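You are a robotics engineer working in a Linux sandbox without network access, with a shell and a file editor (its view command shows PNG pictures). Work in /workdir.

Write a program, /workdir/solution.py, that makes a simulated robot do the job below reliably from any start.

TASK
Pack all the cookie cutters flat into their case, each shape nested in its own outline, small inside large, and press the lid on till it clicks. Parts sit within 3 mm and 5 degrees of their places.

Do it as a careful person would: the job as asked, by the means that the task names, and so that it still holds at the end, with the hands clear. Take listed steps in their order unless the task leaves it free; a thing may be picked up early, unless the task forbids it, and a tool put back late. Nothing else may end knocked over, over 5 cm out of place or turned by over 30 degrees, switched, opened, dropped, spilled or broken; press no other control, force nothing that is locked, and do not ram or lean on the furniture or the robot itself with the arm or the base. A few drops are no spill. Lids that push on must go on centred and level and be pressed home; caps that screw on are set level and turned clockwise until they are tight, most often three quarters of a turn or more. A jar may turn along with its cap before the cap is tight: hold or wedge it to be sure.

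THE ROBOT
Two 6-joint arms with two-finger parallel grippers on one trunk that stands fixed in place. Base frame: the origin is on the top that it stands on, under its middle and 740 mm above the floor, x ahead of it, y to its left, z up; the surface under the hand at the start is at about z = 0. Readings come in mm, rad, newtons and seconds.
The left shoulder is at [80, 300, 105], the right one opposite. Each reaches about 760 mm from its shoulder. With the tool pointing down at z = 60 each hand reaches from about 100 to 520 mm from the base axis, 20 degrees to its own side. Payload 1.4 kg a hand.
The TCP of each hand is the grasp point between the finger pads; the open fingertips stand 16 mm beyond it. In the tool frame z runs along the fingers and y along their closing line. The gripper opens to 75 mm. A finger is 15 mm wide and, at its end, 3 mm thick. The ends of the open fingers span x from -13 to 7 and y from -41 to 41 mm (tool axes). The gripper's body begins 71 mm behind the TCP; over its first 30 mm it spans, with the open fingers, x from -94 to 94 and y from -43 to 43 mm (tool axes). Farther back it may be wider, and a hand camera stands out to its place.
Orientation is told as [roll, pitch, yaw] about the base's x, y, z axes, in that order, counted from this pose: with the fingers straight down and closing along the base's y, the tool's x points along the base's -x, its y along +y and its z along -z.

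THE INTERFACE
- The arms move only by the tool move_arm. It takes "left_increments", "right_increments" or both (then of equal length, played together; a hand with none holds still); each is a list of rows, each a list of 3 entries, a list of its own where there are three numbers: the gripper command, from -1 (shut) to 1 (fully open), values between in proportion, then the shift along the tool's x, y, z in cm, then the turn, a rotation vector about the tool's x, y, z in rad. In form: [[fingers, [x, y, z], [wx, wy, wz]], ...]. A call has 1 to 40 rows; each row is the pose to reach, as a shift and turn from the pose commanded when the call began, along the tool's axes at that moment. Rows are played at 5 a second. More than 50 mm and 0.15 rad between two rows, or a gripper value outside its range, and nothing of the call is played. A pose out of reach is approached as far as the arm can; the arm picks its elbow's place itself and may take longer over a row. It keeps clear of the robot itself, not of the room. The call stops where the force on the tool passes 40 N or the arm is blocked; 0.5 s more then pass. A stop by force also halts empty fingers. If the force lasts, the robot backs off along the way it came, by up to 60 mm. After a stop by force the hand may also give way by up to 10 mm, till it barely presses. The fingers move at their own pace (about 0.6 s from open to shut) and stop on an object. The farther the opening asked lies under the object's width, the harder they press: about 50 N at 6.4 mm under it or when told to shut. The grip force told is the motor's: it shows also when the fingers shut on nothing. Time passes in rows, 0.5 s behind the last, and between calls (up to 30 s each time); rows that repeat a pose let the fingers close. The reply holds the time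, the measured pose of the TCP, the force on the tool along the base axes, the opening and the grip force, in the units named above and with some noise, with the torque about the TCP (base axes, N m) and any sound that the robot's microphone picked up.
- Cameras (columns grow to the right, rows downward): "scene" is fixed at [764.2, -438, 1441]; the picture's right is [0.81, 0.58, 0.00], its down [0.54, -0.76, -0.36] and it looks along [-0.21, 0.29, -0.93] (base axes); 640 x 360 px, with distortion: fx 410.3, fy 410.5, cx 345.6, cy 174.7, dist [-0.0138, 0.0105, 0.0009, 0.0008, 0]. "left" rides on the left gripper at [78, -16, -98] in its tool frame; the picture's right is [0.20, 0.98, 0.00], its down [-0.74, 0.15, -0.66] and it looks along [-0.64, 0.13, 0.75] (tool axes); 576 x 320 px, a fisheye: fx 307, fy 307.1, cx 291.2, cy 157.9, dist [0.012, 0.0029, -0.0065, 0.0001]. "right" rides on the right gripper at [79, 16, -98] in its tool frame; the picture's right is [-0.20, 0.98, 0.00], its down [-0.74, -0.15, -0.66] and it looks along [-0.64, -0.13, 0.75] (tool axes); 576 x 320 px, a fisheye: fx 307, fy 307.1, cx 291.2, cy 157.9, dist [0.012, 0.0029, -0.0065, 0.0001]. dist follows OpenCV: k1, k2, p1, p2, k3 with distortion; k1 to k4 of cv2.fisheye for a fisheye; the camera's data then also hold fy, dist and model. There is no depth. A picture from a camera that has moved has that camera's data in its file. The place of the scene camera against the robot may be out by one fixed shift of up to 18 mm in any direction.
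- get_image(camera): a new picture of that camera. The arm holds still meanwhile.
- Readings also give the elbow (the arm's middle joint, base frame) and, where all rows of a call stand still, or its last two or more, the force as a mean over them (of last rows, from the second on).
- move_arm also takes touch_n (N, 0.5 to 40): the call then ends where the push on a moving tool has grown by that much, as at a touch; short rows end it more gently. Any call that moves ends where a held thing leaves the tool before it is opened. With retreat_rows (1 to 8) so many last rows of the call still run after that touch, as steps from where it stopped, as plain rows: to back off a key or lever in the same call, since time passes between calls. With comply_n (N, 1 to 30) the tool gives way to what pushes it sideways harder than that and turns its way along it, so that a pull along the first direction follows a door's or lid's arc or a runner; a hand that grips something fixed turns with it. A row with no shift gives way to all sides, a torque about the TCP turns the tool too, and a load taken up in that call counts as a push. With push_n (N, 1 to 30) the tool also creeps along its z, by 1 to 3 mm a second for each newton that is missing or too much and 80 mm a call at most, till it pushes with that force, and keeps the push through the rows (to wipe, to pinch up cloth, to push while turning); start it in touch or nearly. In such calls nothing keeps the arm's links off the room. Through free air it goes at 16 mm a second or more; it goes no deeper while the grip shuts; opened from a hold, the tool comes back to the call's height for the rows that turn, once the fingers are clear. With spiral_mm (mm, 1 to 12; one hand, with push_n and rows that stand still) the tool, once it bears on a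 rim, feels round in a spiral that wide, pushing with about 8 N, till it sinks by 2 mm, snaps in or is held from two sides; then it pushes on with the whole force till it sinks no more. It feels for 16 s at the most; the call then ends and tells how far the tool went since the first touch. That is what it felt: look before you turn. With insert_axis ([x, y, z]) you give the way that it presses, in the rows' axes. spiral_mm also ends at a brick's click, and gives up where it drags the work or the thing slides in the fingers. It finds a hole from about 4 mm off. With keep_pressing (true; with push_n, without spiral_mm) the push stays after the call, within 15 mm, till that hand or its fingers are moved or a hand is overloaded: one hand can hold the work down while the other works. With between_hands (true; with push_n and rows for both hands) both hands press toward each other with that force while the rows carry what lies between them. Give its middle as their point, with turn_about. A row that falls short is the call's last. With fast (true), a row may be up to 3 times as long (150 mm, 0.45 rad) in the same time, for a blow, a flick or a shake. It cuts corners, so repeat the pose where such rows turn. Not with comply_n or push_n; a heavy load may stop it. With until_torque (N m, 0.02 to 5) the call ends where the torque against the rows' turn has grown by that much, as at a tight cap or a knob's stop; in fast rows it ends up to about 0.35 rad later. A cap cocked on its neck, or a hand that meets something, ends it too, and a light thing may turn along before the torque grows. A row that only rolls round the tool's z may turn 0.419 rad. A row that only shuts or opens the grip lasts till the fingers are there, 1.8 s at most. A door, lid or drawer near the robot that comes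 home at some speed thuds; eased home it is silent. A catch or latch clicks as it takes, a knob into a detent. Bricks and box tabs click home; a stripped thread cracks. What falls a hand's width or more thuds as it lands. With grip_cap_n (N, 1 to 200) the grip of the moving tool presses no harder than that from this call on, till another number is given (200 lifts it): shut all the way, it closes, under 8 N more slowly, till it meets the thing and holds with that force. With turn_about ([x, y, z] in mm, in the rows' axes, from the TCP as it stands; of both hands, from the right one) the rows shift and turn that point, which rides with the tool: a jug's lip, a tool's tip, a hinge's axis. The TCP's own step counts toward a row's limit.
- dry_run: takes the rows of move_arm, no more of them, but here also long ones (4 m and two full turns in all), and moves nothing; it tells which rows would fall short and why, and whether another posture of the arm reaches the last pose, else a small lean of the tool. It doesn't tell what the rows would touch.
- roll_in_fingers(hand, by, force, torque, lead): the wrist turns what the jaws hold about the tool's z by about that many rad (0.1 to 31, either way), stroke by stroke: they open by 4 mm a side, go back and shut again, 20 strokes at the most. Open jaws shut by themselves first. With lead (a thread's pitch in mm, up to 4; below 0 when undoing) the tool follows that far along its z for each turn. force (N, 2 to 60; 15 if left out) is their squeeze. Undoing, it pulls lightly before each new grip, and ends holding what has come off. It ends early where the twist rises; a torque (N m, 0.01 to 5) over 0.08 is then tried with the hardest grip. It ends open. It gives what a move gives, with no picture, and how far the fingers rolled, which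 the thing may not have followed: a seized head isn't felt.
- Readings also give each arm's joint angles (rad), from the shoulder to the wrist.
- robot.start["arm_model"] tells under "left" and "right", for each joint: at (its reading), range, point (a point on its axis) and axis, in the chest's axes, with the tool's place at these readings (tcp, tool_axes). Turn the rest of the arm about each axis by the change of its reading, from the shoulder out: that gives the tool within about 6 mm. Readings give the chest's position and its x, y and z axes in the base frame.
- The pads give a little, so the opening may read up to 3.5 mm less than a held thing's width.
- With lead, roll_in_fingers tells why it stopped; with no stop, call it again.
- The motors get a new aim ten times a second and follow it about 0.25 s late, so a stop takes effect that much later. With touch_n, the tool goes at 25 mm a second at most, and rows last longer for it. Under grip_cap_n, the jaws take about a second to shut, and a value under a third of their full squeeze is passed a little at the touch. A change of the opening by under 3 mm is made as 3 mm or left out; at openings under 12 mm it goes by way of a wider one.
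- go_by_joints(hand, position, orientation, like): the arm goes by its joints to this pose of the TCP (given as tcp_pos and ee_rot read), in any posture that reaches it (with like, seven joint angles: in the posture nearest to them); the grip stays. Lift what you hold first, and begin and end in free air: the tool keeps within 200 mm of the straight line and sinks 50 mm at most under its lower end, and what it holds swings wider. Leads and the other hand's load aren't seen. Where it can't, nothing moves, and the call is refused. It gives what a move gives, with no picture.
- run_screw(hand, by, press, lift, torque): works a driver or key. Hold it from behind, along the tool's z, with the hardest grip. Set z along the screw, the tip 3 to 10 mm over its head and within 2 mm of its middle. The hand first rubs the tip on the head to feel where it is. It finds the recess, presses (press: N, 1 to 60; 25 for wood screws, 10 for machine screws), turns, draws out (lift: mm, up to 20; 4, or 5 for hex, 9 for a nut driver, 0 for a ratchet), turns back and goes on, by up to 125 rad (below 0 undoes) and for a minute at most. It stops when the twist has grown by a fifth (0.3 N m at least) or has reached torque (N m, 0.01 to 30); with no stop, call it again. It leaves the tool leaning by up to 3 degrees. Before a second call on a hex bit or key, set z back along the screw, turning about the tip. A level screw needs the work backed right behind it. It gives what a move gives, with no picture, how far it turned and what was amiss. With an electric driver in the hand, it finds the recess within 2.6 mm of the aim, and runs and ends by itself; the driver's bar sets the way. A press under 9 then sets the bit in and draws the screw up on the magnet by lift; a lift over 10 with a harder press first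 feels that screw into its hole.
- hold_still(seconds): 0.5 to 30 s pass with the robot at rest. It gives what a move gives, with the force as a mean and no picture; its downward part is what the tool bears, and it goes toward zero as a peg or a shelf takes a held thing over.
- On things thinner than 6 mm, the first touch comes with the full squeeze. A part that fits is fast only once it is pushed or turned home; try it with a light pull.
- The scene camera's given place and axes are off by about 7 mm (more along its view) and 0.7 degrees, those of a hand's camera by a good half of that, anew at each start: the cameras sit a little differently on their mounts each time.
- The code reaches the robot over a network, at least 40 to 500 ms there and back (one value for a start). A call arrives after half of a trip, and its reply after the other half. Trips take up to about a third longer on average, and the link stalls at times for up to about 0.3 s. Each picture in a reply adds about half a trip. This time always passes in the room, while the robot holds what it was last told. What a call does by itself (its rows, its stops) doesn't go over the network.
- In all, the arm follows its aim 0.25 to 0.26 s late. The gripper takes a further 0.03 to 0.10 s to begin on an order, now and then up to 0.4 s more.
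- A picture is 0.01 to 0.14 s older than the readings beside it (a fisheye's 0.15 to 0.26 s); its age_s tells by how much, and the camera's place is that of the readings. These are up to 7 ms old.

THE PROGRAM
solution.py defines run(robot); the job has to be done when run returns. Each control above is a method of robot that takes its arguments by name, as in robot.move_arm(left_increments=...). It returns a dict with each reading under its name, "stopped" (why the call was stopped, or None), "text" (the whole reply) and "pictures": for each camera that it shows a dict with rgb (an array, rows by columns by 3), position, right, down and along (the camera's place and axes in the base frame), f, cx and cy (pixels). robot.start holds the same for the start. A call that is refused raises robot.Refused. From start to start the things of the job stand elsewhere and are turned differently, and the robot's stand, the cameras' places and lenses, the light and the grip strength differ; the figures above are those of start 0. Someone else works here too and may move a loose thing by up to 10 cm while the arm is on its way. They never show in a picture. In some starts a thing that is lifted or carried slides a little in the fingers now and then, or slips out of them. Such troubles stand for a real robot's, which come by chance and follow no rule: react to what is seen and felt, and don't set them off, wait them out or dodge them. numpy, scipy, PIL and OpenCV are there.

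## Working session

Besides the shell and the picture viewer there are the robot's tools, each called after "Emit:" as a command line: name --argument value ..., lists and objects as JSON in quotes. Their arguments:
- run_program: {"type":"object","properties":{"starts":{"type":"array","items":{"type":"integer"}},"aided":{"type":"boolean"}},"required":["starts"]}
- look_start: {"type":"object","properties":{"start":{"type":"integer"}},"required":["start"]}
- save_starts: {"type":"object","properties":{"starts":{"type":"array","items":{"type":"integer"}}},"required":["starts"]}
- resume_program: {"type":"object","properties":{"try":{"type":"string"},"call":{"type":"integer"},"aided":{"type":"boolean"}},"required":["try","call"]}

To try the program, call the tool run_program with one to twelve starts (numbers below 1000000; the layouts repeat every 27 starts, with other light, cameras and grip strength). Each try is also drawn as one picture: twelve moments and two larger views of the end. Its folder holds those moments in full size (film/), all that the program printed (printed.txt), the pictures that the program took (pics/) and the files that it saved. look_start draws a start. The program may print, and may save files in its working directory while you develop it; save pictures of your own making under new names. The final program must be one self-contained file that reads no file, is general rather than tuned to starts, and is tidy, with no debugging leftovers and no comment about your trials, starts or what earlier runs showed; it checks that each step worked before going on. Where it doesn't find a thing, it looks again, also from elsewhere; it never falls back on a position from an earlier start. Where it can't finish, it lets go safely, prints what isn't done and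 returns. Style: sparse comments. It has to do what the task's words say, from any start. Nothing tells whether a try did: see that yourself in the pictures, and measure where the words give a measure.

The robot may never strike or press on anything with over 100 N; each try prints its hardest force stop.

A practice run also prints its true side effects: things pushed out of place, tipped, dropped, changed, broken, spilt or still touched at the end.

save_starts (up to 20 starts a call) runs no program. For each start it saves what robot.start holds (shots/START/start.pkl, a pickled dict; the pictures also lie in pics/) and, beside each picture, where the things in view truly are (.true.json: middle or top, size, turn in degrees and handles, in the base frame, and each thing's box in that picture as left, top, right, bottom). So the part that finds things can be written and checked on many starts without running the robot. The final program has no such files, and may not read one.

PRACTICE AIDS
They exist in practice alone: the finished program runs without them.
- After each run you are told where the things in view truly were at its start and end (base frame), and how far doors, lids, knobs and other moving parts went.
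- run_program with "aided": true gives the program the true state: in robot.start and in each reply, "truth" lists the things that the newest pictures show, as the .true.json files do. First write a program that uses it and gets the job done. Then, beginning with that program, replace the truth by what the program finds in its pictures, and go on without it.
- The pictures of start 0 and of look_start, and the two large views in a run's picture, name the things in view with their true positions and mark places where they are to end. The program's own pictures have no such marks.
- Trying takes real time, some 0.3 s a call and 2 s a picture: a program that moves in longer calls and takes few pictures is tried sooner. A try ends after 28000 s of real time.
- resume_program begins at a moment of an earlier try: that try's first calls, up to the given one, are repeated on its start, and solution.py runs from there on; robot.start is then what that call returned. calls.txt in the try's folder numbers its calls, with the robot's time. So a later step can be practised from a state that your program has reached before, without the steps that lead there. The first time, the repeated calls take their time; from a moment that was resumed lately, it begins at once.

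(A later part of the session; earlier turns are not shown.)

```bash
cd /workdir && cat src/10_head.py src/15_log.py src/20_parts.py src/30_view.py
```

```text
"""Packs nested cookie cutters into their case and presses the lid on.

Lengths are in mm, angles in rad. Poses are 4x4 matrices.
"""
import functools
import itertools

import cv2
import numpy as np
from scipy.spatial.transform import Rotation

PI = np.pi
UP = np.array([0., 0., 1.])


class Trouble(Exception):
    """A step did not work."""


# ---------------------------------------------------------------- geometry

def pose(p=(0, 0, 0), turn=(0, 0, 0)):
    T = np.eye(4)
    T[:3, :3] = cv2.Rodrigues(np.array(turn, float))[0]
    T[:3, 3] = p
    return T


def flat(x, y, yaw=0., z=0.):
    return pose((x, y, z), (0, 0, yaw))


def inv(T):
    out = np.eye(4)
    out[:3, :3] = T[:3, :3].T
    out[:3, 3] = -T[:3, 3] @ T[:3, :3]
    return out


def apply(T, X):
    return np.asarray(X, float) @ T[:3, :3].T + T[:3, 3]


def turn_of(T):
    return Rotation.from_matrix(T[:3, :3]).as_rotvec()


def twist(T):
    return np.r_[T[:3, 3], turn_of(T)]


def yaw_of(T):
    return np.arctan2(T[1, 0] - T[0, 1], T[0, 0] + T[1, 1])


def tilt_of(T):
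    return np.arccos(np.clip(T[2, 2], -1, 1))


def levelled(T, z=0.):
    return flat(T[0, 3], T[1, 3], yaw_of(T), z)


def raised(T, dz):
    return pose((0, 0, dz)) @ T


def gap(A, B):
    """Distance and angle between two poses."""
    d = twist(inv(A) @ B)
    return norm(d[:3]), norm(d[3:])


def blend(A, B, s):
    T = A @ pose(turn=s * turn_of(inv(A) @ B))
    T[:3, 3] = A[:3, 3] + s * (B[:3, 3] - A[:3, 3])
    return T


def wrap(a, period=2 * PI):
    return (a + period / 2) % period - period / 2


def norm(v):
    return np.linalg.norm(v, axis=-1)


def unit(v):
    return v / (norm(v)[..., None] + 1e-12)


def unit_at(angle):
    return np.array([np.cos(angle), np.sin(angle)])


def dot(a, b):
    return (a * b).sum(-1)


def ramp(v, low, high):
    return np.clip((v - low) / (high - low), 0, 1)


def circle(radius, count=24):
    a = np.arange(count) * 2 * PI / count
    return radius * np.c_[np.cos(a), np.sin(a)]


def square(half):
    return half * np.array([[1., 1], [-1, 1], [-1, -1], [1, -1]])


def dense(P, count):
    """A polygon with that many points on each side."""
    return np.vstack([P + s * (np.roll(P, -1, 0) - P) for s in np.arange(count) / count])


def grown(P, d):
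    """A counter-clockwise polygon with its sides moved outward by d."""
    n = unit(np.roll(P, -1, 0) - P)[:, ::-1] * [1, -1]
    m = np.roll(n, 1, 0)
    return P + d * (n + m) / (1 + dot(n, m))[:, None]


np.set_printoptions(precision=1, suppress=True, linewidth=200)  #D
LINES = []  #D
def log(*a, quiet=False): LINES.append(' '.join(f'{x:.2f}' if isinstance(x, (float, np.floating)) else str(x) for x in a))  #D
# ---------------------------------------------------------------- the parts

WALL, HEIGHT, NEST_STEP = 2., 22., 3.5
CASE_HALF, CASE_FOOT, CASE_FLOOR, CASE_RIDGE, CASE_RIM = 95.6, 4.2, 8., 13., 34.6
LID_HALF, LID_TOP, KNOB_RADIUS, KNOB_FOOT, KNOB_TOP = 100., 13.5, 16.2, 34., 42.
COLOURS = ('red', 'yellow', 'blue', 'white')
SIZES = ('large', 'medium', 'small', 'tiny')
POCKETS = {'star': (-45., 45.), 'heart': (45., 45.), 'round': (-45., -45.), 'square': (45., -45.)}
SYMMETRY = {'star': 5, 'heart': 1, 'round': 24, 'square': 4}


def large_outline(shape):
    if shape == 'star':
        return circle(31.7, 10)[:, ::-1] * [-1, 1] * np.tile([1, .6], 5)[:, None]
    if shape == 'heart':
        a = np.linspace(-PI / 4, 3 * PI / 4, 8)
        lobe = 17.26 * np.c_[np.cos(a), np.sin(a)] + [12.3, 9.66]
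        return np.vstack([[0, -27.04], lobe, lobe[-2::-1] * [-1, 1]])
    return circle(29.95) if shape == 'round' else square(25.5)


def outline_of(shape, level):
    return grown(large_outline(shape), -NEST_STEP * level)


def likeness(rgb, colour):
    """How surely pixels are of a colour, from 0 to 1."""
    r, g, b = np.moveaxis(rgb, -1, 0)
    if colour == 'red':
        return ramp((r - g - .7 * np.abs(g - b)) / (r + 15), .2, .36)
    if colour == 'yellow':
        return ramp((np.minimum(g, .95 * r) - b - 2 * np.maximum(g - r, 0)) / (r + 15), .17, .3)
    if colour == 'blue':
        return ramp((b - (r + g) / 2) / (b + 15), .16, .3)
    return ramp((r + b - 1.9 * g) / (g + 15), -.12, 0) * ramp(g, 70, 130)


HUE = {'red': (1, -.6, -.6), 'yellow': (.5, .5, -1.2), 'blue': (-1.2, 0, 1),
       'white': (.5, 0, .5), 'brown': (-.33, -.33, -.33), 'wood': (0, .7, .3)}


class Body:
    """Upright walls, with sample points on the edges that a picture can show.

    A ring is (outline, wall, foot, top, colour, kind). The top of a 'thin'
    ring shows as one bright band; 'ridge' and 'box' rings show as outlines
    against what lies behind them, a box only on its outside.
    """

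    def __init__(self, rings, spacing=2.5):
        rows, walls = [], []

        def along(P):
            e = np.roll(P, -1, 0) - P
            length = norm(e)
            count = np.maximum(1, np.round((length - 1.5) / spacing).astype(int))
            i = np.repeat(np.arange(len(P)), count)
            f = np.concatenate([(np.arange(k) + .5) / k - .5 for k in count])
            t = unit(e)[i]
            p = P[i] + e[i] / 2 + t * (f * np.maximum(length[i] - 1.5, 0))[:, None]
            return p, t, t[:, ::-1] * [1, -1]

        def add(p, z, tangent, face, other, width=0.):
            zero = np.zeros((len(p), 1))
            vectors = [np.c_[v, zero] if v.ndim == 2 else zero + v for v in (tangent, face, other)]
            rows.append(np.c_[p, zero + z, np.hstack(vectors), zero + width, zero + HUE[colour]])

        for outline, wall, foot, top, colour, kind in rings:
            if kind == 'thin':
                p, t, n = along(grown(outline, -wall / 2))
                add(p, top, t, n, UP, wall)
                self.colour = colour
            for P, side in ((outline, 1), (grown(outline, -wall), -1)):
                walls.append(np.c_[P, np.roll(P, -1, 0) - P, np.tile([foot, top], (len(P), 1))])
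                if kind == 'box' and side < 0:
                    continue
                p, t, n = along(P)
                add(p, foot, t, side * n, -UP)
                if kind != 'thin':
                    add(p, top, t, side * n, UP)
                if side > 0:
                    n = unit(np.roll(P, -1, 0) - P)[:, ::-1] * [1, -1]
                    for z in np.arange(foot + 3, top - 3, 3.2):
                        add(P, z, UP, n, np.roll(n, 1, 0))
        rows = np.vstack(rows)
        self.points, self.tangent, self.face, self.other = np.split(rows[:, :12], 4, axis=1)
        self.width, self.hue = rows[:, 12], rows[:, 13:]
        self.start, self.run, self.span = np.split(np.vstack(walls), 3, axis=1)

    def hides(self, eye, X, beyond):
        """Whether a wall cuts the sight lines from eye to X, up to that share of their length."""
        D, w, e = X - eye, self.start - eye[:2], self.run
        det = np.outer(D[:, 0], e[:, 1]) - np.outer(D[:, 1], e[:, 0]) + 1e-9
        t = (w[:, 0] * e[:, 1] - w[:, 1] * e[:, 0]) / det
        u = (np.outer(D[:, 1], w[:, 0]) - np.outer(D[:, 0], w[:, 1])) / det
        z = eye[2] + t * D[:, 2:]
        return ((u >= 0) & (u <= 1) & (t > 0) & (t < beyond)
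                & (z > self.span[:, 0]) & (z < self.span[:, 1])).any(1)

    def visible(self, eye):
        """The samples that show from eye, and the way out of the body across each."""
        V = eye - self.points
        i = np.flatnonzero(((dot(V, self.face) > 0) != (dot(V, self.other) > 0)) | (self.width > 0))
        band, X = self.width[i] > 0, self.points[i]
        out = unit(np.cross(self.tangent[i], V[i]))
        out *= np.sign(dot(out, self.face[i] + self.other[i] * ~band[:, None]))[:, None]
        ok = np.empty(len(i), bool)
        ok[band] = ~self.hides(eye, X[band], .995)
        ok[~band] = ~self.hides(eye, (X + .7 * out)[~band], 2) & ~self.hides(eye, X[~band], .97)
        return i[ok], out[ok]


@functools.lru_cache(None)
def case_body():
    rings = [(grown(large_outline(shape), 5.15) + at, 3.7, CASE_FLOOR, CASE_RIDGE, 'brown', 'ridge')
             for shape, at in POCKETS.items()]
    body = Body(rings + [(square(CASE_HALF), 3., CASE_FOOT, CASE_RIM, 'white', 'box')], 3.5)
    body.points[body.points[:, 2] == CASE_FOOT, :2] *= 1.006
    return body


class LidBody(Body):
    def hides(self, eye, X, beyond):
        t = (LID_TOP - eye[2]) / (X[:, 2] - eye[2])
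        hit = eye + t[:, None] * (X - eye)
        return super().hides(eye, X, beyond) | (t > 0) & (t < min(beyond, .99)) & (np.abs(hit[:, :2]).max(1) < LID_HALF)


@functools.lru_cache(None)
def lid_body():
    return LidBody([(square(LID_HALF), LID_HALF - 1, 0., LID_TOP, 'red', 'box'),
                    (circle(KNOB_RADIUS), KNOB_RADIUS - 1, KNOB_FOOT, KNOB_TOP, 'wood', 'box')], 3.5)


@functools.lru_cache(None)
def cutter_body(shape, level):
    return Body([(outline_of(shape, level), WALL, 0., HEIGHT, COLOURS[level], 'thin')], 2.)


# ---------------------------------------------------------------- pictures

BLUR, PALM_ROW = 1.15, 270


class View:
    """A picture with its camera. Poses of things are told in the camera's frame."""

    def __init__(self, picture):
        self.rgb = np.asarray(picture['rgb'], np.float32)
        self.size = np.array(self.rgb.shape[1::-1])
        self.focal = np.array([picture['f'], picture.get('fy', picture['f'])])
        self.centre = np.array([picture['cx'], picture['cy']])
        self.dist = np.r_[picture.get('dist', []), np.zeros(5)]
        self.fisheye = picture.get('model') == 'fisheye'
        u, _, vt = np.linalg.svd(np.array([picture[k] for k in ('right', 'down', 'along')]).T)
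        self.told = pose(picture['position'])
        self.told[:3, :3] = u @ vt
        self.blocked = np.zeros(self.rgb.shape[:2], np.float32)
        self.mount, self.slot = np.eye(4), 0.

    def pixel(self, X):
        k = self.dist
        if self.fisheye:
            r = norm(X[..., :2]) + 1e-9
            a = np.arctan2(r, X[..., 2])
            s = np.minimum(a * a, 2.)
            a = a * (1 + s * (k[0] + s * (k[1] + s * (k[2] + s * k[3]))))
            return X[..., :2] * (a / r)[..., None] * self.focal + self.centre
        x, y = X[..., 0] / X[..., 2], X[..., 1] / X[..., 2]
        s = x * x + y * y
        g = 1 + s * (k[0] + s * (k[1] + s * k[4]))
        return np.stack([x * g + 2 * k[2] * x * y + k[3] * (s + 2 * x * x),
                         y * g + 2 * k[3] * x * y + k[2] * (s + 2 * y * y)], -1) * self.focal + self.centre

    def ray(self, uv):
        m = (np.asarray(uv, float) - self.centre) / self.focal
        for _ in range(6):
            r = norm(m)[..., None] + 1e-9
            X = np.concatenate([m * np.sin(r) / r, np.cos(r)] if self.fisheye else [m, r * 0 + 1], -1)
            m = m + (uv - self.pixel(X)) / self.focal
        return unit(X)

    def on_plane(self, camera, uv, z):
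        d = self.ray(uv) @ camera[:3, :3].T
        return camera[:3, 3] + d * (z - camera[2, 3]) / np.minimum(d[..., 2:], -1e-3)

    def inside(self, uv, margin=0):
        return ((uv > margin) & (uv < self.size - 1 - margin)).all(-1)

    def paint(self, solids, corner=(0, 0), size=None, zoom=1):
        """Mask of convex solids, each given by its corners."""
        mask = np.zeros(np.array(self.size if size is None else size)[::-1] * zoom, np.uint8)
        for uv in ((self.pixel(np.asarray(solids)) - corner + .5) * zoom - .5) * 16:
            cv2.fillConvexPoly(mask, cv2.convexHull(uv.round().astype(np.int32)), 1, cv2.LINE_8, 4)
        return mask

    def samples(self, body, T, others=()):
        """The body's edge samples in open view: numbers, pixels and outward normals."""
        i, out = body.visible(inv(T)[:3, 3])
        X = apply(T, body.points[i])
        uv = self.pixel(X)
        n = unit(self.pixel(X + .1 * body.tangent[i] @ T[:3, :3].T) - uv)[:, ::-1] * [1, -1]
        out = out @ T[:3, :3].T
        n *= np.sign(dot(self.pixel(X + .1 * out) - uv, n))[:, None]
        ok = self.inside(uv, 4)
        between_fingers = (np.abs(apply(self.mount, X)[:, 1]) < self.slot) & (uv[:, 1] < PALM_ROW)
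        ok[ok] = between_fingers[ok] | (self.blocked[tuple(uv[ok, ::-1].round().astype(int).T)] == 0)
        for other, place in others:
            back = inv(place)
            for side in (-1.3, 1.3):
                ok[ok] = ~other.hides(back[:3, 3], apply(back, (X + side * out)[ok]), .99)
        return i[ok], uv[ok], n[ok]

    def edges(self, body, T, reach, others=(), glossy=False):
        """Seeks each sample's edge along its normal, up to reach pixels away."""
        i, uv, n = self.samples(body, T, others)
        if len(i) < 8:
            return i[:0], uv[:0], n[:0], len(i)
        band = body.width[i] > 0
        side = apply(T, body.points[i] + body.face[i] * body.width[i, None] / 2)
        half = np.where(band, np.maximum(np.abs(dot(self.pixel(side) - uv, n)), .9), 0)
        shifts = np.arange(-reach - .5, reach + .51, .5)
        steps = np.arange(-reach - 7, reach + 7.01, .5)
        line = uv[:, None] + steps[:, None] * n[:, None]
        across = (n[:, ::-1] * [1, -1])[:, None]
        profile = sum(cv2.remap(self.rgb, (line + k * across).astype(np.float32), None, cv2.INTER_CUBIC,
                                borderMode=cv2.BORDER_REPLICATE) for k in (-1, 0, 1)) / 3
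        slope = np.gradient(profile, .5, axis=1)
        x = (steps - shifts[:, None]).astype(np.float32)
        outer, inner = (np.exp(-.5 * ((x - h[:, None, None].astype(np.float32)) / BLUR) ** 2) @ slope / 2
                        for h in (half, -half))
        overlap = np.exp(-(np.maximum(half, .9) / BLUR) ** 2)[:, None]
        power = dot(outer, outer)
        both = (power + dot(inner, inner) - 2 * overlap * dot(outer, inner)) / (1 - overlap ** 2)
        power = np.where(band[:, None], both, power)
        gate = ramp(-dot(outer, body.hue[i][:, None]) / np.sqrt(power + 1), 0, .33)
        if band.any():
            middle = profile[band, 13:-13]
            bright = likeness(middle, body.colour) * middle.max(-1)
            gate[band] = (bright / np.maximum(bright.max(1, keepdims=True), 50)) ** 3
            if glossy:
                pale, k = profile[band].min(-1), np.arange(13, len(steps) - 13)
                aside = np.minimum(2 * half[band] + 4, 13).astype(int)[:, None]
                glare = pale[:, k] - np.maximum(*(np.take_along_axis(pale, k + way * aside, 1) for way in (-1, 1)))
                gate[band] = np.maximum(gate[band], .8 * ramp(glare, 15, 45) * ramp(pale[:, k], 90, 140))
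        peak = (power[:, 1:-1] >= power[:, :-2]) & (power[:, 1:-1] > power[:, 2:])
        score = peak * (np.sqrt(power) * gate * np.exp(-.5 * (shifts / reach) ** 2))[:, 1:-1]
        j, k = score.argmax(1) + 1, np.arange(len(i))
        a, b, c = power[k, j - 1], power[k, j], power[k, j + 1]
        shift = shifts[j] + np.clip(.25 * (a - c) / (a - 2 * b + c - 1e-6), -.5, .5)
        ok = score.max(1) > 6
        return i[ok], (uv + shift[:, None] * n)[ok], n[ok], len(i)

    def fit(self, body, T, spread, reaches=(6, 4, 3, 2, 2), others=()):
        """Fits the body's pose to its edges, starting from T, which is good to spread in its own axes."""
        fit = self.fit_edges(body, T, spread, reaches, others, False)
        if fit.share < .85 and body.width.any():
            glossy = self.fit_edges(body, T, spread, reaches, others, True)
            return glossy if glossy.share > fit.share + .04 else fit
        return fit

    def fit_edges(self, body, T, spread, reaches, others, glossy):
        start, prior = T, np.diag(1 / np.array(spread, float) ** 2)
        for reach in reaches:
            i, uv, n, count = self.edges(body, T, reach, others, glossy)
            if len(i) < 8:
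                return Fit(start, 0., 0, prior)
            P = body.points[i]
            for _ in range(3):
                miss = dot(self.pixel(apply(T, P)) - uv, n)
                G = (dot(self.pixel(apply(T, P + .01 * np.eye(3)[:, None])) - uv, n) - miss).T / .01
                J = np.c_[G, np.cross(P, G)]
                weight = 1 / ((reach / 5) ** 2 + miss ** 2) / 2
                H = (J.T * weight) @ J + prior
                d = -np.linalg.solve(H, J.T @ (weight * miss) + prior @ twist(inv(start) @ T))
                T = T @ pose(d[:3], d[3:])
        good = int((np.abs(miss) < .7).sum())
        return Fit(T, good / count, good, H)

    def slide(self, body, T, reach, others=()):
        """T swung about the camera to where the body's outline meets most edges."""
        i, uv, n = self.samples(body, T, others)
        keep = (body.width[i] == 0) | (dot(inv(T)[:3, 3] - body.points[i], body.face[i]) < 0)
        i, uv, n = i[keep], uv[keep], n[keep]
        span = np.arange(-reach, reach + 1, 2.)
        grid = np.stack(np.meshgrid(span, span), -1).reshape(-1, 2)
        score = np.zeros(len(grid))
        for hue in np.unique(body.hue[i], axis=0):
            k = (body.hue[i] == hue).all(1)
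            plane = cv2.GaussianBlur(self.rgb @ -hue.astype(np.float32), (0, 0), 2)
            slope = np.dstack(np.gradient(plane)[::-1]) * (1 - self.blocked[..., None])
            seen = cv2.remap(slope, (uv[k][:, None] + grid).astype(np.float32), None, cv2.INTER_LINEAR)
            score += np.clip(dot(seen, n[k][:, None]), -8, 8).sum(0)
        middle = uv.mean(0) if len(uv) else self.centre
        return pose(turn=np.cross(self.ray(middle), self.ray(middle + grid[score.argmax()]))) @ T

    def guess_cutters(self, camera, level, shapes, near, radius, foot, covers):
        """Shapes and poses whose silhouettes match the level's colour around a point, the best first."""
        scale, half = 1.5, 48
        span = np.arange(-radius // scale - half, radius // scale + half + 1) * scale
        grid = near + np.stack(np.meshgrid(span, span), -1)
        X = apply(inv(camera), np.dstack([grid, grid[..., 0] * 0 + foot + HEIGHT]))
        uv = self.pixel(X).astype(np.float32)
        shown = self.inside(uv) & (cv2.remap(self.blocked, uv, None, cv2.INTER_NEAREST) == 0) & ~covers(grid)
        ink = (likeness(cv2.remap(self.rgb, uv, None, cv2.INTER_LINEAR), COLOURS[level]) * shown).astype(np.float32)
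        balance = np.float32(1.5 * ink - .5 * shown)
        aside = norm(grid - near)[half:-half, half:-half] / radius
        shrink, middle = HEIGHT / (camera[2, 3] - foot), near
        for _ in range(2):
            guesses = []
            for shape in shapes:
                for yaw in np.arange(0, 2 * PI / SYMMETRY[shape] - .01, PI / 12):
                    top = grown(outline_of(shape, level), -1) @ flat(0, 0, yaw)[:2, :2].T
                    rings = [top + s * shrink * (camera[:2, 3] - middle - top) for s in np.linspace(0, 1, 14)]
                    rings = [np.int32((ring / scale + half) * 16) for ring in rings]
                    mask = cv2.polylines(np.zeros((2 * half + 1,) * 2, np.uint8), rings, True, 1, 2, shift=4)
                    halo = np.float32(cv2.dilate(mask, np.ones((11, 11), np.uint8)) - mask)
                    score = (cv2.matchTemplate(balance, np.float32(mask), cv2.TM_CCORR)
                             - cv2.matchTemplate(ink, halo, cv2.TM_CCORR)) / mask.sum() - .15 * aside
                    at = grid[half:-half, half:-half].reshape(-1, 2)[score.argmax()]
                    guesses.append((score.max(), shape, flat(*at, yaw, foot)))
            guesses.sort(key=lambda guess: -guess[0])
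            middle = guesses[0][2][:2, 3]
        return [guess[1:] for guess in guesses if guess[0] > max(.1, guesses[0][0] - .25)]

    def guess_leaning(self, camera, level, shapes, near, radius, foot):
        """The same for a cutter that leans on something or lies on its side, going by its patch of colour."""
        ink, clear = np.uint8(likeness(self.rgb, COLOURS[level]) > .4), np.uint8(self.blocked == 0)
        _, labels, stats, middles = cv2.connectedComponentsWithStats(cv2.dilate(ink, None))
        aside = norm(self.on_plane(camera, middles, foot + HEIGHT)[:, :2] - near) + 1e4 / stats[:, 4]
        aside[0] = radius + 30
        if not aside.argmin():
            return []
        patch, middle, guesses = ink * (labels == aside.argmin()), middles[aside.argmin()], []
        turns = np.vstack([circle(.3, 6), circle(.6, 12), circle(.9, 14), circle(PI / 2, 24)])
        for shape, turn in itertools.product(shapes, turns):
            P = grown(outline_of(shape, level), -1)
            walls = np.stack([np.c_[np.roll(P, k, 0), np.full(len(P), z)] for k in (0, 1) for z in (0, HEIGHT)], 1)
            for yaw in np.arange(0, 2 * PI / SYMMETRY[shape] - .01, PI / 10):
                T = pose(turn=np.r_[turn, 0]) @ flat(0, 0, yaw, -HEIGHT / 2)
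                z, at = foot - apply(T, walls)[..., 2].min(), middle
                for _ in range(2):
                    place = pose(self.on_plane(camera, at, z)) @ T
                    mask = cv2.dilate(self.paint(apply(inv(camera) @ place, walls)), None) & clear
                    sums = cv2.moments(mask)
                    at = at + middle - np.array([sums['m10'], sums['m01']]) / max(sums['m00'], 1)
                guesses.append((np.count_nonzero(mask & patch) / np.count_nonzero(mask | patch), shape, place))
        return [guess[1:] for guess in sorted(guesses, key=lambda guess: -guess[0])]


class Fit:
    def __init__(self, place, share, count, information):
        self.place, self.share, self.count, self.information = place, share, count, information

    def good(self, share=.55, count=30):
        return self.share >= share and self.count >= count


def best_fit(fits, count=30):
    return max(fits, key=lambda fit: fit.share * (fit.count > count))
```

```bash
cd /workdir && cat src/70_hand.py
```

```text
# ---------------------------------------------------------------- seeing and handling

ROUGH = (8, 8, 6, 4, 3, 2, 2)


class Worker:
    """One arm at work, with what it knows of the table. The other arm stays folded."""

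    def __init__(self, robot):
        self.robot, self.arm, self.idle = robot, Arm(robot, 'left'), Arm(robot, 'right')
        self.table = Table((self.arm, self.idle))
        self.main = self.plan = self.goal = self.held = self.sight = None
        self.held_width = self.attempts = 0

    @property
    def grasp(self):
        """The held thing in the tool's frame; sight has it in the camera's."""
        return self.arm.mount() @ self.sight

    def survey(self, picture=None):
        picture = picture or self.robot.get_image(camera='scene')['pictures']['scene']
        self.table.update(View(picture), np.vstack([POLE] + [arm.balls(arm.q) for arm in (self.arm, self.idle)]))
        if isinstance(self.held, Lid):
            self.table.lid = None
        log('survey', ' '.join(f'{c.level}{(c.shape or "")[:2]}' for c in self.table.loose), self.table.shift())  #D

    def fold(self, arm, radius):
        arm.anchor()
        goal = hand_pose(*arm.chain.base[:2] + (radius, 0), 100, 0, 0)
        if not arm.follow([arm.angles(blend(arm.tool(), goal, s)) for s in np.linspace(0, 1, 6)[1:]]):
            print(f'The {arm.side} arm did not fold all the way.')

    def prepare(self):
        """Folds both arms out of the view, chooses the one nearer to the case and calibrates it there."""
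        table = self.table
        if self.main is None:
            self.survey(self.robot.start['pictures']['scene'])
            for radius in (210, 170):
                for arm in (self.arm, self.idle):
                    self.fold(arm, radius)
                self.survey()
                if table.case is not None:
                    break
            else:
                raise Trouble('the case was not found')
            self.arm, self.idle = sorted((self.arm, self.idle), key=lambda arm: norm(arm.chain.base - table.case[:3, 3]))
            self.main = self.arm
            self.fold(self.idle, 175)
        self.calibrate()

    def calibrate(self):
        """Looks at the case from three sides, which tells how the arm's readings and the scene camera are off."""
        table, told = self.table, self.table.case
        self.plan = Planner(self.arm, self.idle, table)
        self.find_case(fresh=True)
        for roll in (1.3, -1.3):
            if self.go_to_first(self.plan.viewpoints(apply(table.case, (0, 0, CASE_FLOOR)), [roll], [85, 110])):
                self.see_case(self.look(), wide=True)
        table.trust['case'] = 1
        self.stand_back(0)
        place, share = table.top.case
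        if share > .5 and norm((place - told)[:2, 3]) > 35:
            told = place
        log('SHIFT', (table.case - told)[:2, 3], share, (table.case - place)[:2, 3])  #D
        table.shift_by((table.case - told)[:2, 3])
        table.trust['case'] = .68
        self.survey()
        self.stand_back(1)

    def change_arms(self):
        if not self.go_to_first([hand_pose(*self.arm.chain.base[:2] + (radius, 0), 100, 0, 0) for radius in (175, 210)]):
            raise Trouble('the arm could not be folded')
        self.arm, self.idle = self.idle, self.arm
        self.calibrate()

    def nearer_to_idle(self, thing):
        at = thing.place[:2, 3]
        return self.arm is self.main and norm(at - self.idle.chain.base[:2]) < norm(at - self.arm.chain.base[:2])

    def move(self, path, **options):
        if not self.arm.follow(path, **options):
            raise Trouble('the arm was stopped')

    def travel(self, path):
        self.move(path)
        self.arm.anchor()

    def climb(self):
        """Goes up to the travel height; after a stop, by a way that the robot agrees to."""
        arm = self.arm
        for path in self.plan.escapes(arm.q):
            if arm.sure or not path or not arm.objection(path):
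                break
        else:
            path = self.plan.climb(arm.q)
        if path:
            self.move(path, step=18)
        if not arm.sure:
            arm.anchor()

    def way_to(self, q, onward=()):
        """A clear way to the joint angles that the robot has agreed to, or None."""
        if not self.arm.sure:
            self.climb()
        self.goal = self.arm.tool(([q] + list(onward))[-1])
        for path in itertools.islice(self.plan.routes(self.arm.q, q), 12):
            objection = self.arm.objection(path + list(onward))
            if objection != 'way':
                return None if objection else path
        return None

    def go_to_first(self, poses):
        for q in map(self.arm.angles, poses[:16]):
            path = self.arm.chain.margin(q) > 0 and self.way_to(q)
            if path:
                self.travel(path)
                return True
        return False

    def go_and_look(self, target, attempt, **options):
        """Takes a picture of a point, from a different side at each attempt."""
        rolls = [(0, .8, -.8, 1.6, -1.6), (.8, 1.6), (-.8, -1.6), (0,)][attempt % 4]
        if self.held is None:
            self.arm.opening = 75.
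        if not (self.go_to_first(self.plan.viewpoints(target, rolls, **options))
                or self.go_to_first(self.plan.viewpoints(target))):
            log('no viewpoint', target)  #D
        return self.look()

    def stand_back(self, attempt):
        """Takes a scene picture with the arm out of the way, to one side or the other."""
        swings = np.linspace(-1.2, 1.2, 9)
        poses = [hand_pose(*self.arm.chain.base[:2] + 200 * unit_at(swing), 110, swing, 0) for swing in swings]
        costs = [3 * self.plan.rate(T, 75) for T in poses] + swings * (-1) ** attempt
        poses = [poses[k] for k in np.argsort(costs) if costs[k] < np.inf]
        if poses and not self.go_to_first(poses) and self.held is None:
            self.arm.jump(self.arm.angles(raised(poses[0], 40)))
        self.survey()

    def look(self):
        return self.arm.look(empty=self.held is None)

    def contents(self, case):
        return [(cutter.body, case @ cutter.place) for nest in self.table.nests.values() for cutter in nest[-1:]]

    def load_in_view(self):
        return [] if self.held is None else [(self.held.body, self.sight)]

    def see_case(self, view, wide=False, fresh=False):
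        """The case in the camera's frame, or None."""
        body, start = case_body(), inv(self.arm.camera()) @ self.table.case

        def fit_from(T, slide, reaches=ROUGH):
            T = view.slide(body, T, slide, self.load_in_view() + self.contents(T)) if slide else T
            return view.fit(body, T, (15, 15, 15, .08, .08, .1), reaches, self.load_in_view() + self.contents(T))

        fit = fit_from(start, 0)
        if fresh or not fit.good(.62, 60):
            turns = np.arange(4) * PI / 2 if wide and not any(self.table.nests.values()) else [0]
            starts = [start @ flat(0, 0, turn + more) for turn in turns for more in ((0, .14, -.14) if wide else [0])]
            fit = best_fit([fit_from(T, 80 if wide else 40) for T in starts] + [fit], 50)
            if wide and not fit.good(.62, 60):
                starts = [pose(unit(start[:3, 3]) * farther) @ T for T in starts for farther in (-34, -17, 0, 17, 34)]
                fit = best_fit([fit_from(T, 80, (14, 11) + ROUGH) for T in starts] + [fit], 50)
        log('case', fit.share, fit.count, twist(inv(start) @ fit.place) * [1, 1, 1, 1e3, 1e3, 1e3], quiet=True)  #D
        if not fit.good(.5, 50):
            return None
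        self.table.case, self.table.trust['case'] = self.arm.learn('case', fit, fresh), .68
        return fit.place

    def find_case(self, fresh=False):
        for attempt in range(5):
            view = self.go_and_look(apply(self.table.case, (0, 0, CASE_FLOOR)), attempt, heights=(110, 150))
            if self.see_case(view, True, fresh) is not None:
                return
            self.table.trust['case'] = .35
            self.stand_back(attempt)
        raise Trouble('the case was not found')

    def match_cutter(self, view, level, near, radius, foot):
        """The best fit and the shape of a cutter of that size that lies on the table or, with a foot over 0, on a thing."""
        table, camera = self.table, self.arm.camera()
        case = inv(camera) @ table.case
        others = self.contents(case) + [(case_body(), case)] if foot else []
        packed = [apply(table.case, c.place[:3, 3])[:2] for nest in table.nests.values() for c in nest if c.level == level]

        def covers(xy):
            if not foot:
                return table.covers(xy, 6)
            return sum((norm(xy - at) < 34 - NEST_STEP * level for at in packed), ~table.covers(xy, 45)) > 0

        def best(starts, spread):
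            fits = [(view.fit(cutter_body(shape, level), inv(camera) @ T, spread, others=others), shape) for shape, T in starts]
            return max(fits, key=lambda f: f[0].share * (f[0].count > 30), default=(Fit(None, 0, 0, None), None))

        guesses = view.guess_cutters(camera, level, table.missing(level), near, radius, foot, covers)
        fit, shape = best(guesses[:6], (8, 8, 5, .04, .04, .2))
        if guesses and not fit.good(.72):
            tilts = [pose(HEIGHT * UP + z * UP, np.r_[turn, 0]) @ pose(-HEIGHT * UP)
                     for z in (5, 18) for turn in np.vstack([[0, 0], circle(.33, 6)])]
            fit, shape = best([(shape, T @ tilt) for shape, T in guesses[:3] for tilt in tilts], (10, 10, 10, .2, .2, .2))
        if not fit.good(.72):
            guesses = view.guess_leaning(camera, level, table.missing(level), near, radius, foot)
            fit, shape = best(guesses[:16], (10, 10, 10, .2, .2, .2))
        log('spot', level, near, foot, shape, fit.share, fit.count)  #D
        return fit, shape

    def spot_cutter(self, view, level, near, radius):
        """The cutter of that size that shows around a point, or None. The table takes note of it."""
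        table = self.table
        for foot in (0., CASE_RIDGE)[:1 + table.covers(near, radius)]:
            fit, shape = self.match_cutter(view, level, near, radius, foot)
            if fit.good(.72) and norm(fit.place[:3, 3]) < 400:
                break
        else:
            return None
        cutter = Cutter(level, None, shape)
        self.note(cutter, fit, fresh=True)
        for old in [c for c in table.loose if c.level == level]:
            if old.shape == shape or norm((old.place - cutter.place)[:2, 3]) < 40:
                table.loose.remove(old)
                if not old.shape and not foot:
                    table.refine_shift((cutter.place - old.place)[:2, 3])
        table.loose.append(cutter)
        return cutter

    def note(self, cutter, fit, fresh=False):
        place = self.arm.camera() @ fit.place
        if abs(place[2, 3]) < 10 + 5 * fresh and tilt_of(place) < .08 and not self.table.covers(place[:2, 3]):
            self.arm.learn('thing', fit, fresh)
            place = self.arm.camera() @ fit.place
        cutter.place = levelled(place, place[2, 3]) if tilt_of(place) < .06 else place

    def see_again(self, cutter):
        view, back = self.look(), inv(self.arm.camera())
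        others = self.contents(back @ self.table.case) + [(case_body(), back @ self.table.case)]
        for slide in (False, True):
            start = view.slide(cutter.body, back @ cutter.place, 30) if slide else back @ cutter.place
            fit = view.fit(cutter.body, start, (8, 8, 6, .04, .04, .1), ROUGH, others)
            log('again', fit.share, fit.count, twist(inv(back @ cutter.place) @ fit.place) * [1, 1, 1, 1e3, 1e3, 1e3], quiet=True)  #D
            if fit.good(.62 if slide else .7):
                return self.note(cutter, fit)
        trouble, cutter.shape = Trouble(f'the {cutter} is not where it was'), None
        raise trouble

    def see_held(self, view, case=None, known=True):
        """Measures how the thing sits in the fingers. A faint picture does not overrule a known pose."""
        body, start = self.held.body, self.sight
        others = [] if case is None else self.contents(case) + [(case_body(), case)]
        fit = view.fit(body, start, (4, 4, 4, .08, .08, .1), ROUGH, others)
        if not fit.good(.78):
            pad = inv(self.arm.mount()) @ PAD
            starts = [view.slide(body, pad @ pose(turn=(0, turn, 0)) @ inv(pad) @ start, 30)
                      for turn in (0, .2, -.2, .4, -.4)]
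            starts += [pad @ flat(0, 0, turn, 6) @ inv(pad) @ start for turn in (0, .08, -.08)]
            for _ in range(2):
                fit = best_fit([view.fit(body, T, (8, 8, 8, .2, .2, .2), ROUGH, others) for T in starts] + [fit])
                starts = [fit.place]
            steady = view.fit(body, start, (.1, .1, .1, .002, .002, .002), (2, 2), others)
            log('steady', steady.share, fit.share, quiet=True)  #D
            if known and steady.share > max(fit.share - .17, .3):
                return
        log('held', fit.share, fit.count, twist(inv(start) @ fit.place) * [1, 1, 1, 1e3, 1e3, 1e3], quiet=True)  #D
        if not fit.good(.55):
            raise Trouble(f'the {self.held} does not show in the fingers')
        self.sight = fit.place

    def holds(self):
        """Whether the thing is still in the fingers."""
        if self.held_width > 20 and self.arm.width < 8:
            return False
        try:
            self.see_held(self.look())
        except Trouble:
            return self.arm.width > 8
        return True

    def hover(self, thing, grips):
        """Goes to just over the first grip that has a clear way, and returns that grip or None."""
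        for grip in grips:
            goal = self.arm.angles(thing.place @ inv(grip.open) @ grip.back)
            path = self.way_to(self.plan.lifted(goal, 34), [goal])
            if path:
                log('pick', str(thing), thing.place[:3, 3], 'cost', grip.cost, 'q', goal * 1000, 'tilt', tilt_of(inv(grip.open) @ DOWN), grip.opening)  #D
                self.arm.opening = grip.opening
                self.travel(path)
                return grip
        return None

    def approach(self, thing, grip):
        """The joint angles at which the hovering tool comes down. For a far cutter the elbow stays as it is."""
        arm, goal = self.arm, thing.place @ inv(grip.open) @ grip.back
        if grip.foot is None:
            return arm.angles(goal)
        tip = grip.open @ grip.foot
        return arm.q + arm.turns_for(tip, goal @ tip, -arm.miss(tip, goal @ tip)[:3])

    def reach(self, thing, grips, see):
        """Sets the open fingers about a thing. grips() plans for its place, and see() measures that anew."""
        arm, plan = self.arm, self.plan
        for attempt in range(2):
            grip = self.hover(thing, grips())
            if grip is None:
                return None
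            see(thing)
            goal = self.approach(thing, grip)
            off = norm((arm.tool() - arm.tool(goal))[:2, 3])
            if arm.chain.margin(goal) > .018 and off < (30 if grip.foot is None else 7 + 8 * attempt):
                break
        else:
            raise Trouble(f'the {thing} is not where it was')
        if off > 8:
            self.move([plan.lifted(goal, 34)], step=12)
        self.move([plan.lifted(goal, rise) for rise in (28, 19, 10, 0)], step=12)
        see(thing)
        tolerance = np.array([2, 2, 1.2, .05, .05, 1 if thing.shape in ('round', 'lid') else .06])
        if grip.foot is not None:
            arrived = self.creep(thing, grip)
        elif grip.back[2, 3]:
            arm.trim(inv(grip.back) @ grip.open, thing.place, tolerance * [3, 1.5, 2, 2, 2, 2], 2)
            arrived = self.glide(thing.place @ inv(grip.open), -grip.back[2, 3])
        else:
            log('at grasp', arm.miss(grip.open, thing.place) * [1, 1, 1, 1e3, 1e3, 1e3])  #D
            arm.trim(grip.open, thing.place, tolerance * np.interp(arm.q[2], (.7, .9), (2.4, 1)))
            log('at grasp', arm.miss(grip.open, thing.place) * [1, 1, 1, 1e3, 1e3, 1e3])  #D
            arrived = norm(arm.miss(grip.open, thing.place) / tolerance) < 2.6
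        if not arrived:
            self.back_off(grip)
            raise Trouble(f'the fingers did not get down beside the {thing}')
        return grip

    def creep(self, cutter, grip):
        """Slides the lower fingertip over the table up to the wall: the shoulder bears down while the wrist leans out."""
        arm, tip, order = self.arm, grip.open @ grip.foot, None
        for attempt in range(9):
            foot = cutter.place @ grip.foot
            miss = arm.miss(tip, foot)[:3]
            log('creep', miss, tilt_of(arm.tool() @ DOWN), cutter.place[:3, 3], tilt_of(cutter.place), arm.motor * 1000, (arm.aim - arm.motor) * 1000)  #D
            if miss[0] > -1.6 - .15 * attempt and (miss[2] < 4 or miss[0] > 1.5):
                return miss[2] < 4 and abs(miss[1]) < 4.5
            step = arm.turns_for(tip, foot, -miss * [1, 1, 0])
            if order is None and abs(step[0]) > .0018 and attempt < 3:
                arm.nudge(step * BY_BASE)
            else:
                if order is None:
                    order = arm.motor + arm.friction(arm.drag, BY_SHOULDER, arm.q) + arm.shoulder_turn(foot, miss[2] + 6)
                else:
                    order = order + arm.shoulder_turn(foot, .7 * max(miss[2] - 1.5, 0))
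                    order += step * min(.8, .025 / abs(step[3])) * (miss[2] < 6)
                if not arm.play(arm.spaced([arm.aim, order], 8, False) + [order] * 2):
                    return False
            self.see_again(cutter)
        return False

    def glide(self, goal, length):
        """Goes along the fingers to a little past the goal, in steps that each make up for the miss of the one before."""
        arm, lead = self.arm, np.zeros(3)
        past = max([0] + [d for d in range(8) if arm.angles(goal @ pose((0, 0, d)))[2] > FOREARM_BEND + .22])
        for ahead in np.linspace(9 - length, past, int((length + past) / 7)):
            stop = goal @ pose((0, 0, ahead))
            self.move([arm.angles(pose(lead) @ stop)], step=6, free=False)
            miss = (stop - arm.tool())[:3, 3]
            log('glide', miss, arm.q[2])  #D
            lead += miss
            lead -= stop[:3, 2] * (lead @ stop[:3, 2]) / 2
        return norm(miss) < 9

    def back_off(self, grip):
        arm = self.arm
        arm.grip(grip.opening)
        if grip.back[2, 3]:
            self.move([arm.angles(arm.tool() @ grip.back)], step=6, free=False)

    def tip_up(self, cutter, grip):
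        """Hooks the upper finger over a far cutter's rim and draws back, so that the wall leans into the fingers."""
        arm, tip, foot = self.arm, grip.open @ grip.foot, cutter.place @ grip.foot
        arm.play([arm.aim + BY_WRIST * (arm.motor - arm.aim + .045)])
        arm.grip(grip.opening - 4 - 6 * np.cos(tilt_of(grip.open @ DOWN)))
        order = arm.motor + .045 * BY_WRIST + arm.friction(arm.drag, -BY_SHOULDER, arm.q) / 2
        arm.play([order])
        for _ in range(3):
            left = 11 + arm.miss(tip, foot)[0]
            if left > 1.5:
                order = order + arm.turns_for(tip, foot, (-min(left, 7), 0, 0)) * (BY_SHOULDER + BY_WRIST)
                arm.play(arm.spaced([arm.aim, order], 5, False) + [order])
        log('tipped', arm.miss(tip, foot)[:3], arm.width)  #D

    def shut(self, thing, grip, force):
        arm = self.arm
        if grip.foot is not None:
            self.tip_up(thing, grip)
        arm.grip(0, grip_cap_n=force)
        log('take', str(thing), grip.width, arm.width, arm.miss(grip.open, thing.place)[:3])  #D
        if not -7 < arm.width - grip.width < 5:
            self.back_off(grip)
            raise Trouble(f'the fingers missed the {thing}')

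    def pick(self, thing, grips, see):
        """Takes a thing, lifts it and looks how it sits. False if there is no way to it."""
        arm, grip = self.arm, self.reach(thing, grips, see)
        if grip is None:
            return False
        self.shut(thing, grip, 200. if thing.shape == 'lid' else 18.)
        self.held, self.sight, self.held_width, self.attempts = thing, inv(arm.mount()) @ grip.shut, arm.width, 0
        self.plan.carry(grip.shut, thing.outline)
        self.table.remove(thing)
        self.climb()
        self.see_held(self.look(), known=False)
        self.plan.carry(self.grasp, thing.outline)
        return True

    def let_go(self, rise=34.):
        arm, self.held = self.arm, None
        self.plan.carry()
        arm.grip(arm.width + 14)
        self.move([self.plan.lifted(arm.q, rise * s) for s in (.3, .6, 1)], step=12)

    def free_places(self, radius):
        """Spots of bare table in easy reach with room for a thing of that radius, and their costs."""
        table, base = self.table, self.main.chain.base[:2]
        xy = base + np.vstack([circle(r, int(r / 6)) for r in range(240, 580, 35)])
        inner = morph(table.top.top, cv2.MORPH_ERODE, 2 * radius + 40)
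        xy = xy[inner[cell(xy)] & (norm(xy) > radius + 110) & (xy[:, 0] > base[0])
                & (norm(xy - self.arm.chain.base[:2]) < 580) & (norm(xy - self.idle.tool()[:2, 3]) > radius + 130)]
        room = table.room(np.c_[xy, np.zeros(len(xy))], ['table']) - radius
        xy, room = xy[room > 18], room[room > 18]
        return xy, 40 / room + 8 * ring_mean(~table.bare, 0, radius + 12)[cell(xy)] + np.abs(norm(xy - base) - 380) / 100

    def lowest_rest(self):
        """The held thing just over the table: level, or else leaning on its edge so that the hand stays clear."""
        tool, P = inv(self.grasp), self.held.outline
        corners = np.vstack([np.c_[P, np.full(len(P), z)] for z in (0, HEIGHT)])
        for lean in np.arange(0, tilt_of(tool @ DOWN) + .01, .1):
            T = pose(turn=lean * unit(np.cross(UP, tool[:3, 2])))
            T = raised(T, -apply(T, corners)[:, 2].min())
            X, want = self.plan.points(T @ tool, self.arm.width + 14)
            height = (want - X[:, 2])[:-len(P)].max() + .5
            if height < 7:
                break
        return raised(T, max(height, 0))

    def set_aside(self, handy):
        """Stands the held thing on a free spot, if possible in a pose that is handy for the next grip."""
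        arm, plan, table, thing = self.arm, self.plan, self.table, self.held
        (xy, costs), rest, options = self.free_places(thing.radius), self.lowest_rest(), []
        costs += norm(xy - arm.tool()[:2, 3]) / 200
        for k in np.argsort(costs)[:40]:
            places = [flat(*xy[k], yaw) @ rest for yaw in np.arange(12) * PI / 6]
            rates = [plan.rate(place @ inv(self.grasp), arm.width + 14) for place in places]
            options += [(costs[k] + rates[j], places[j]) for j in np.argsort(rates)[:3]]
        places = [place for cost, place in sorted(options, key=lambda o: o[0]) if cost < np.inf]
        plan.carry()
        best = list(itertools.islice((place for place in places[:80] if handy(levelled(place))), 1))
        plan.carry(self.grasp, thing.outline)
        for place in best + places[:12]:
            goal = arm.angles(place @ inv(self.grasp))
            path = self.way_to(plan.lifted(goal, 36), [goal])
            if path:
                break
        else:
            raise Trouble(f'there is no free spot for the {thing}')
        log('aside', place[:2, 3], len(best), tilt_of(place), place[2, 3])  #D
        self.travel(path)
        if not self.holds():
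            raise Trouble(f'the {thing} has slipped out')
        place = flat(*place[:2, 3], yaw_of(place @ inv(rest))) @ self.lowest_rest()
        goal = arm.angles(place @ inv(self.grasp))
        self.move([plan.lifted(goal, rise) for rise in (20, 10, 0)], step=10, free=False)
        log('put down', arm.miss(self.grasp, place) * [1, 1, 1, 1e3, 1e3, 1e3])  #D
        if (arm.tool() @ self.grasp - place)[2, 3] > 9:
            table.bare &= norm(GRID - place[:2, 3]) > 60
            raise Trouble(f'the {thing} does not come down on the table')
        table.add(thing, levelled(arm.tool() @ self.grasp))
        self.let_go()

    def recover(self, attempt):
        """Gets back to a known state after a trouble."""
        arm, table, thing = self.arm, self.table, self.held
        if self.plan is None:
            return
        self.plan.shunned += [] if self.goal is None else [self.goal]
        if thing is not None:
            arm.grip(0)
            if not self.holds():
                print(f'The {thing} has slipped out of the fingers.')
                table.add(thing if thing.shape == 'lid' else Cutter(thing.level, None), levelled(arm.tool() @ self.grasp))
                self.held = None
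                self.plan.carry()
        self.climb()
        if attempt > 2:
            self.stand_back(attempt)
        else:
            self.survey()

    def persist(self, step, tries):
        """Repeats a step that went wrong."""
        for attempt in range(tries):
            try:
                if attempt:
                    self.recover(attempt)
                return step()
            except (Trouble, self.robot.Refused) as trouble:
                log('TROUBLE', trouble)  #D
                if attempt == tries - 1:
                    raise Trouble(trouble)
                print(f'Trying again: {trouble}.')

    def let_go_safely(self):
        try:
            self.persist(lambda: self.held is None or self.set_aside(lambda place: True), 3)
        except Trouble:
            height = self.table.room(self.plan.points(self.arm.tool(), self.arm.width)[0]).min()
            self.arm.follow([self.plan.lifted(self.arm.q, -height * s) for s in (.3, .6, 1)], step=8, free=False)
            self.arm.grip(75)
            self.held = None
        if self.plan is not None:
            self.arm.follow(self.plan.climb(self.arm.q), step=18)
```

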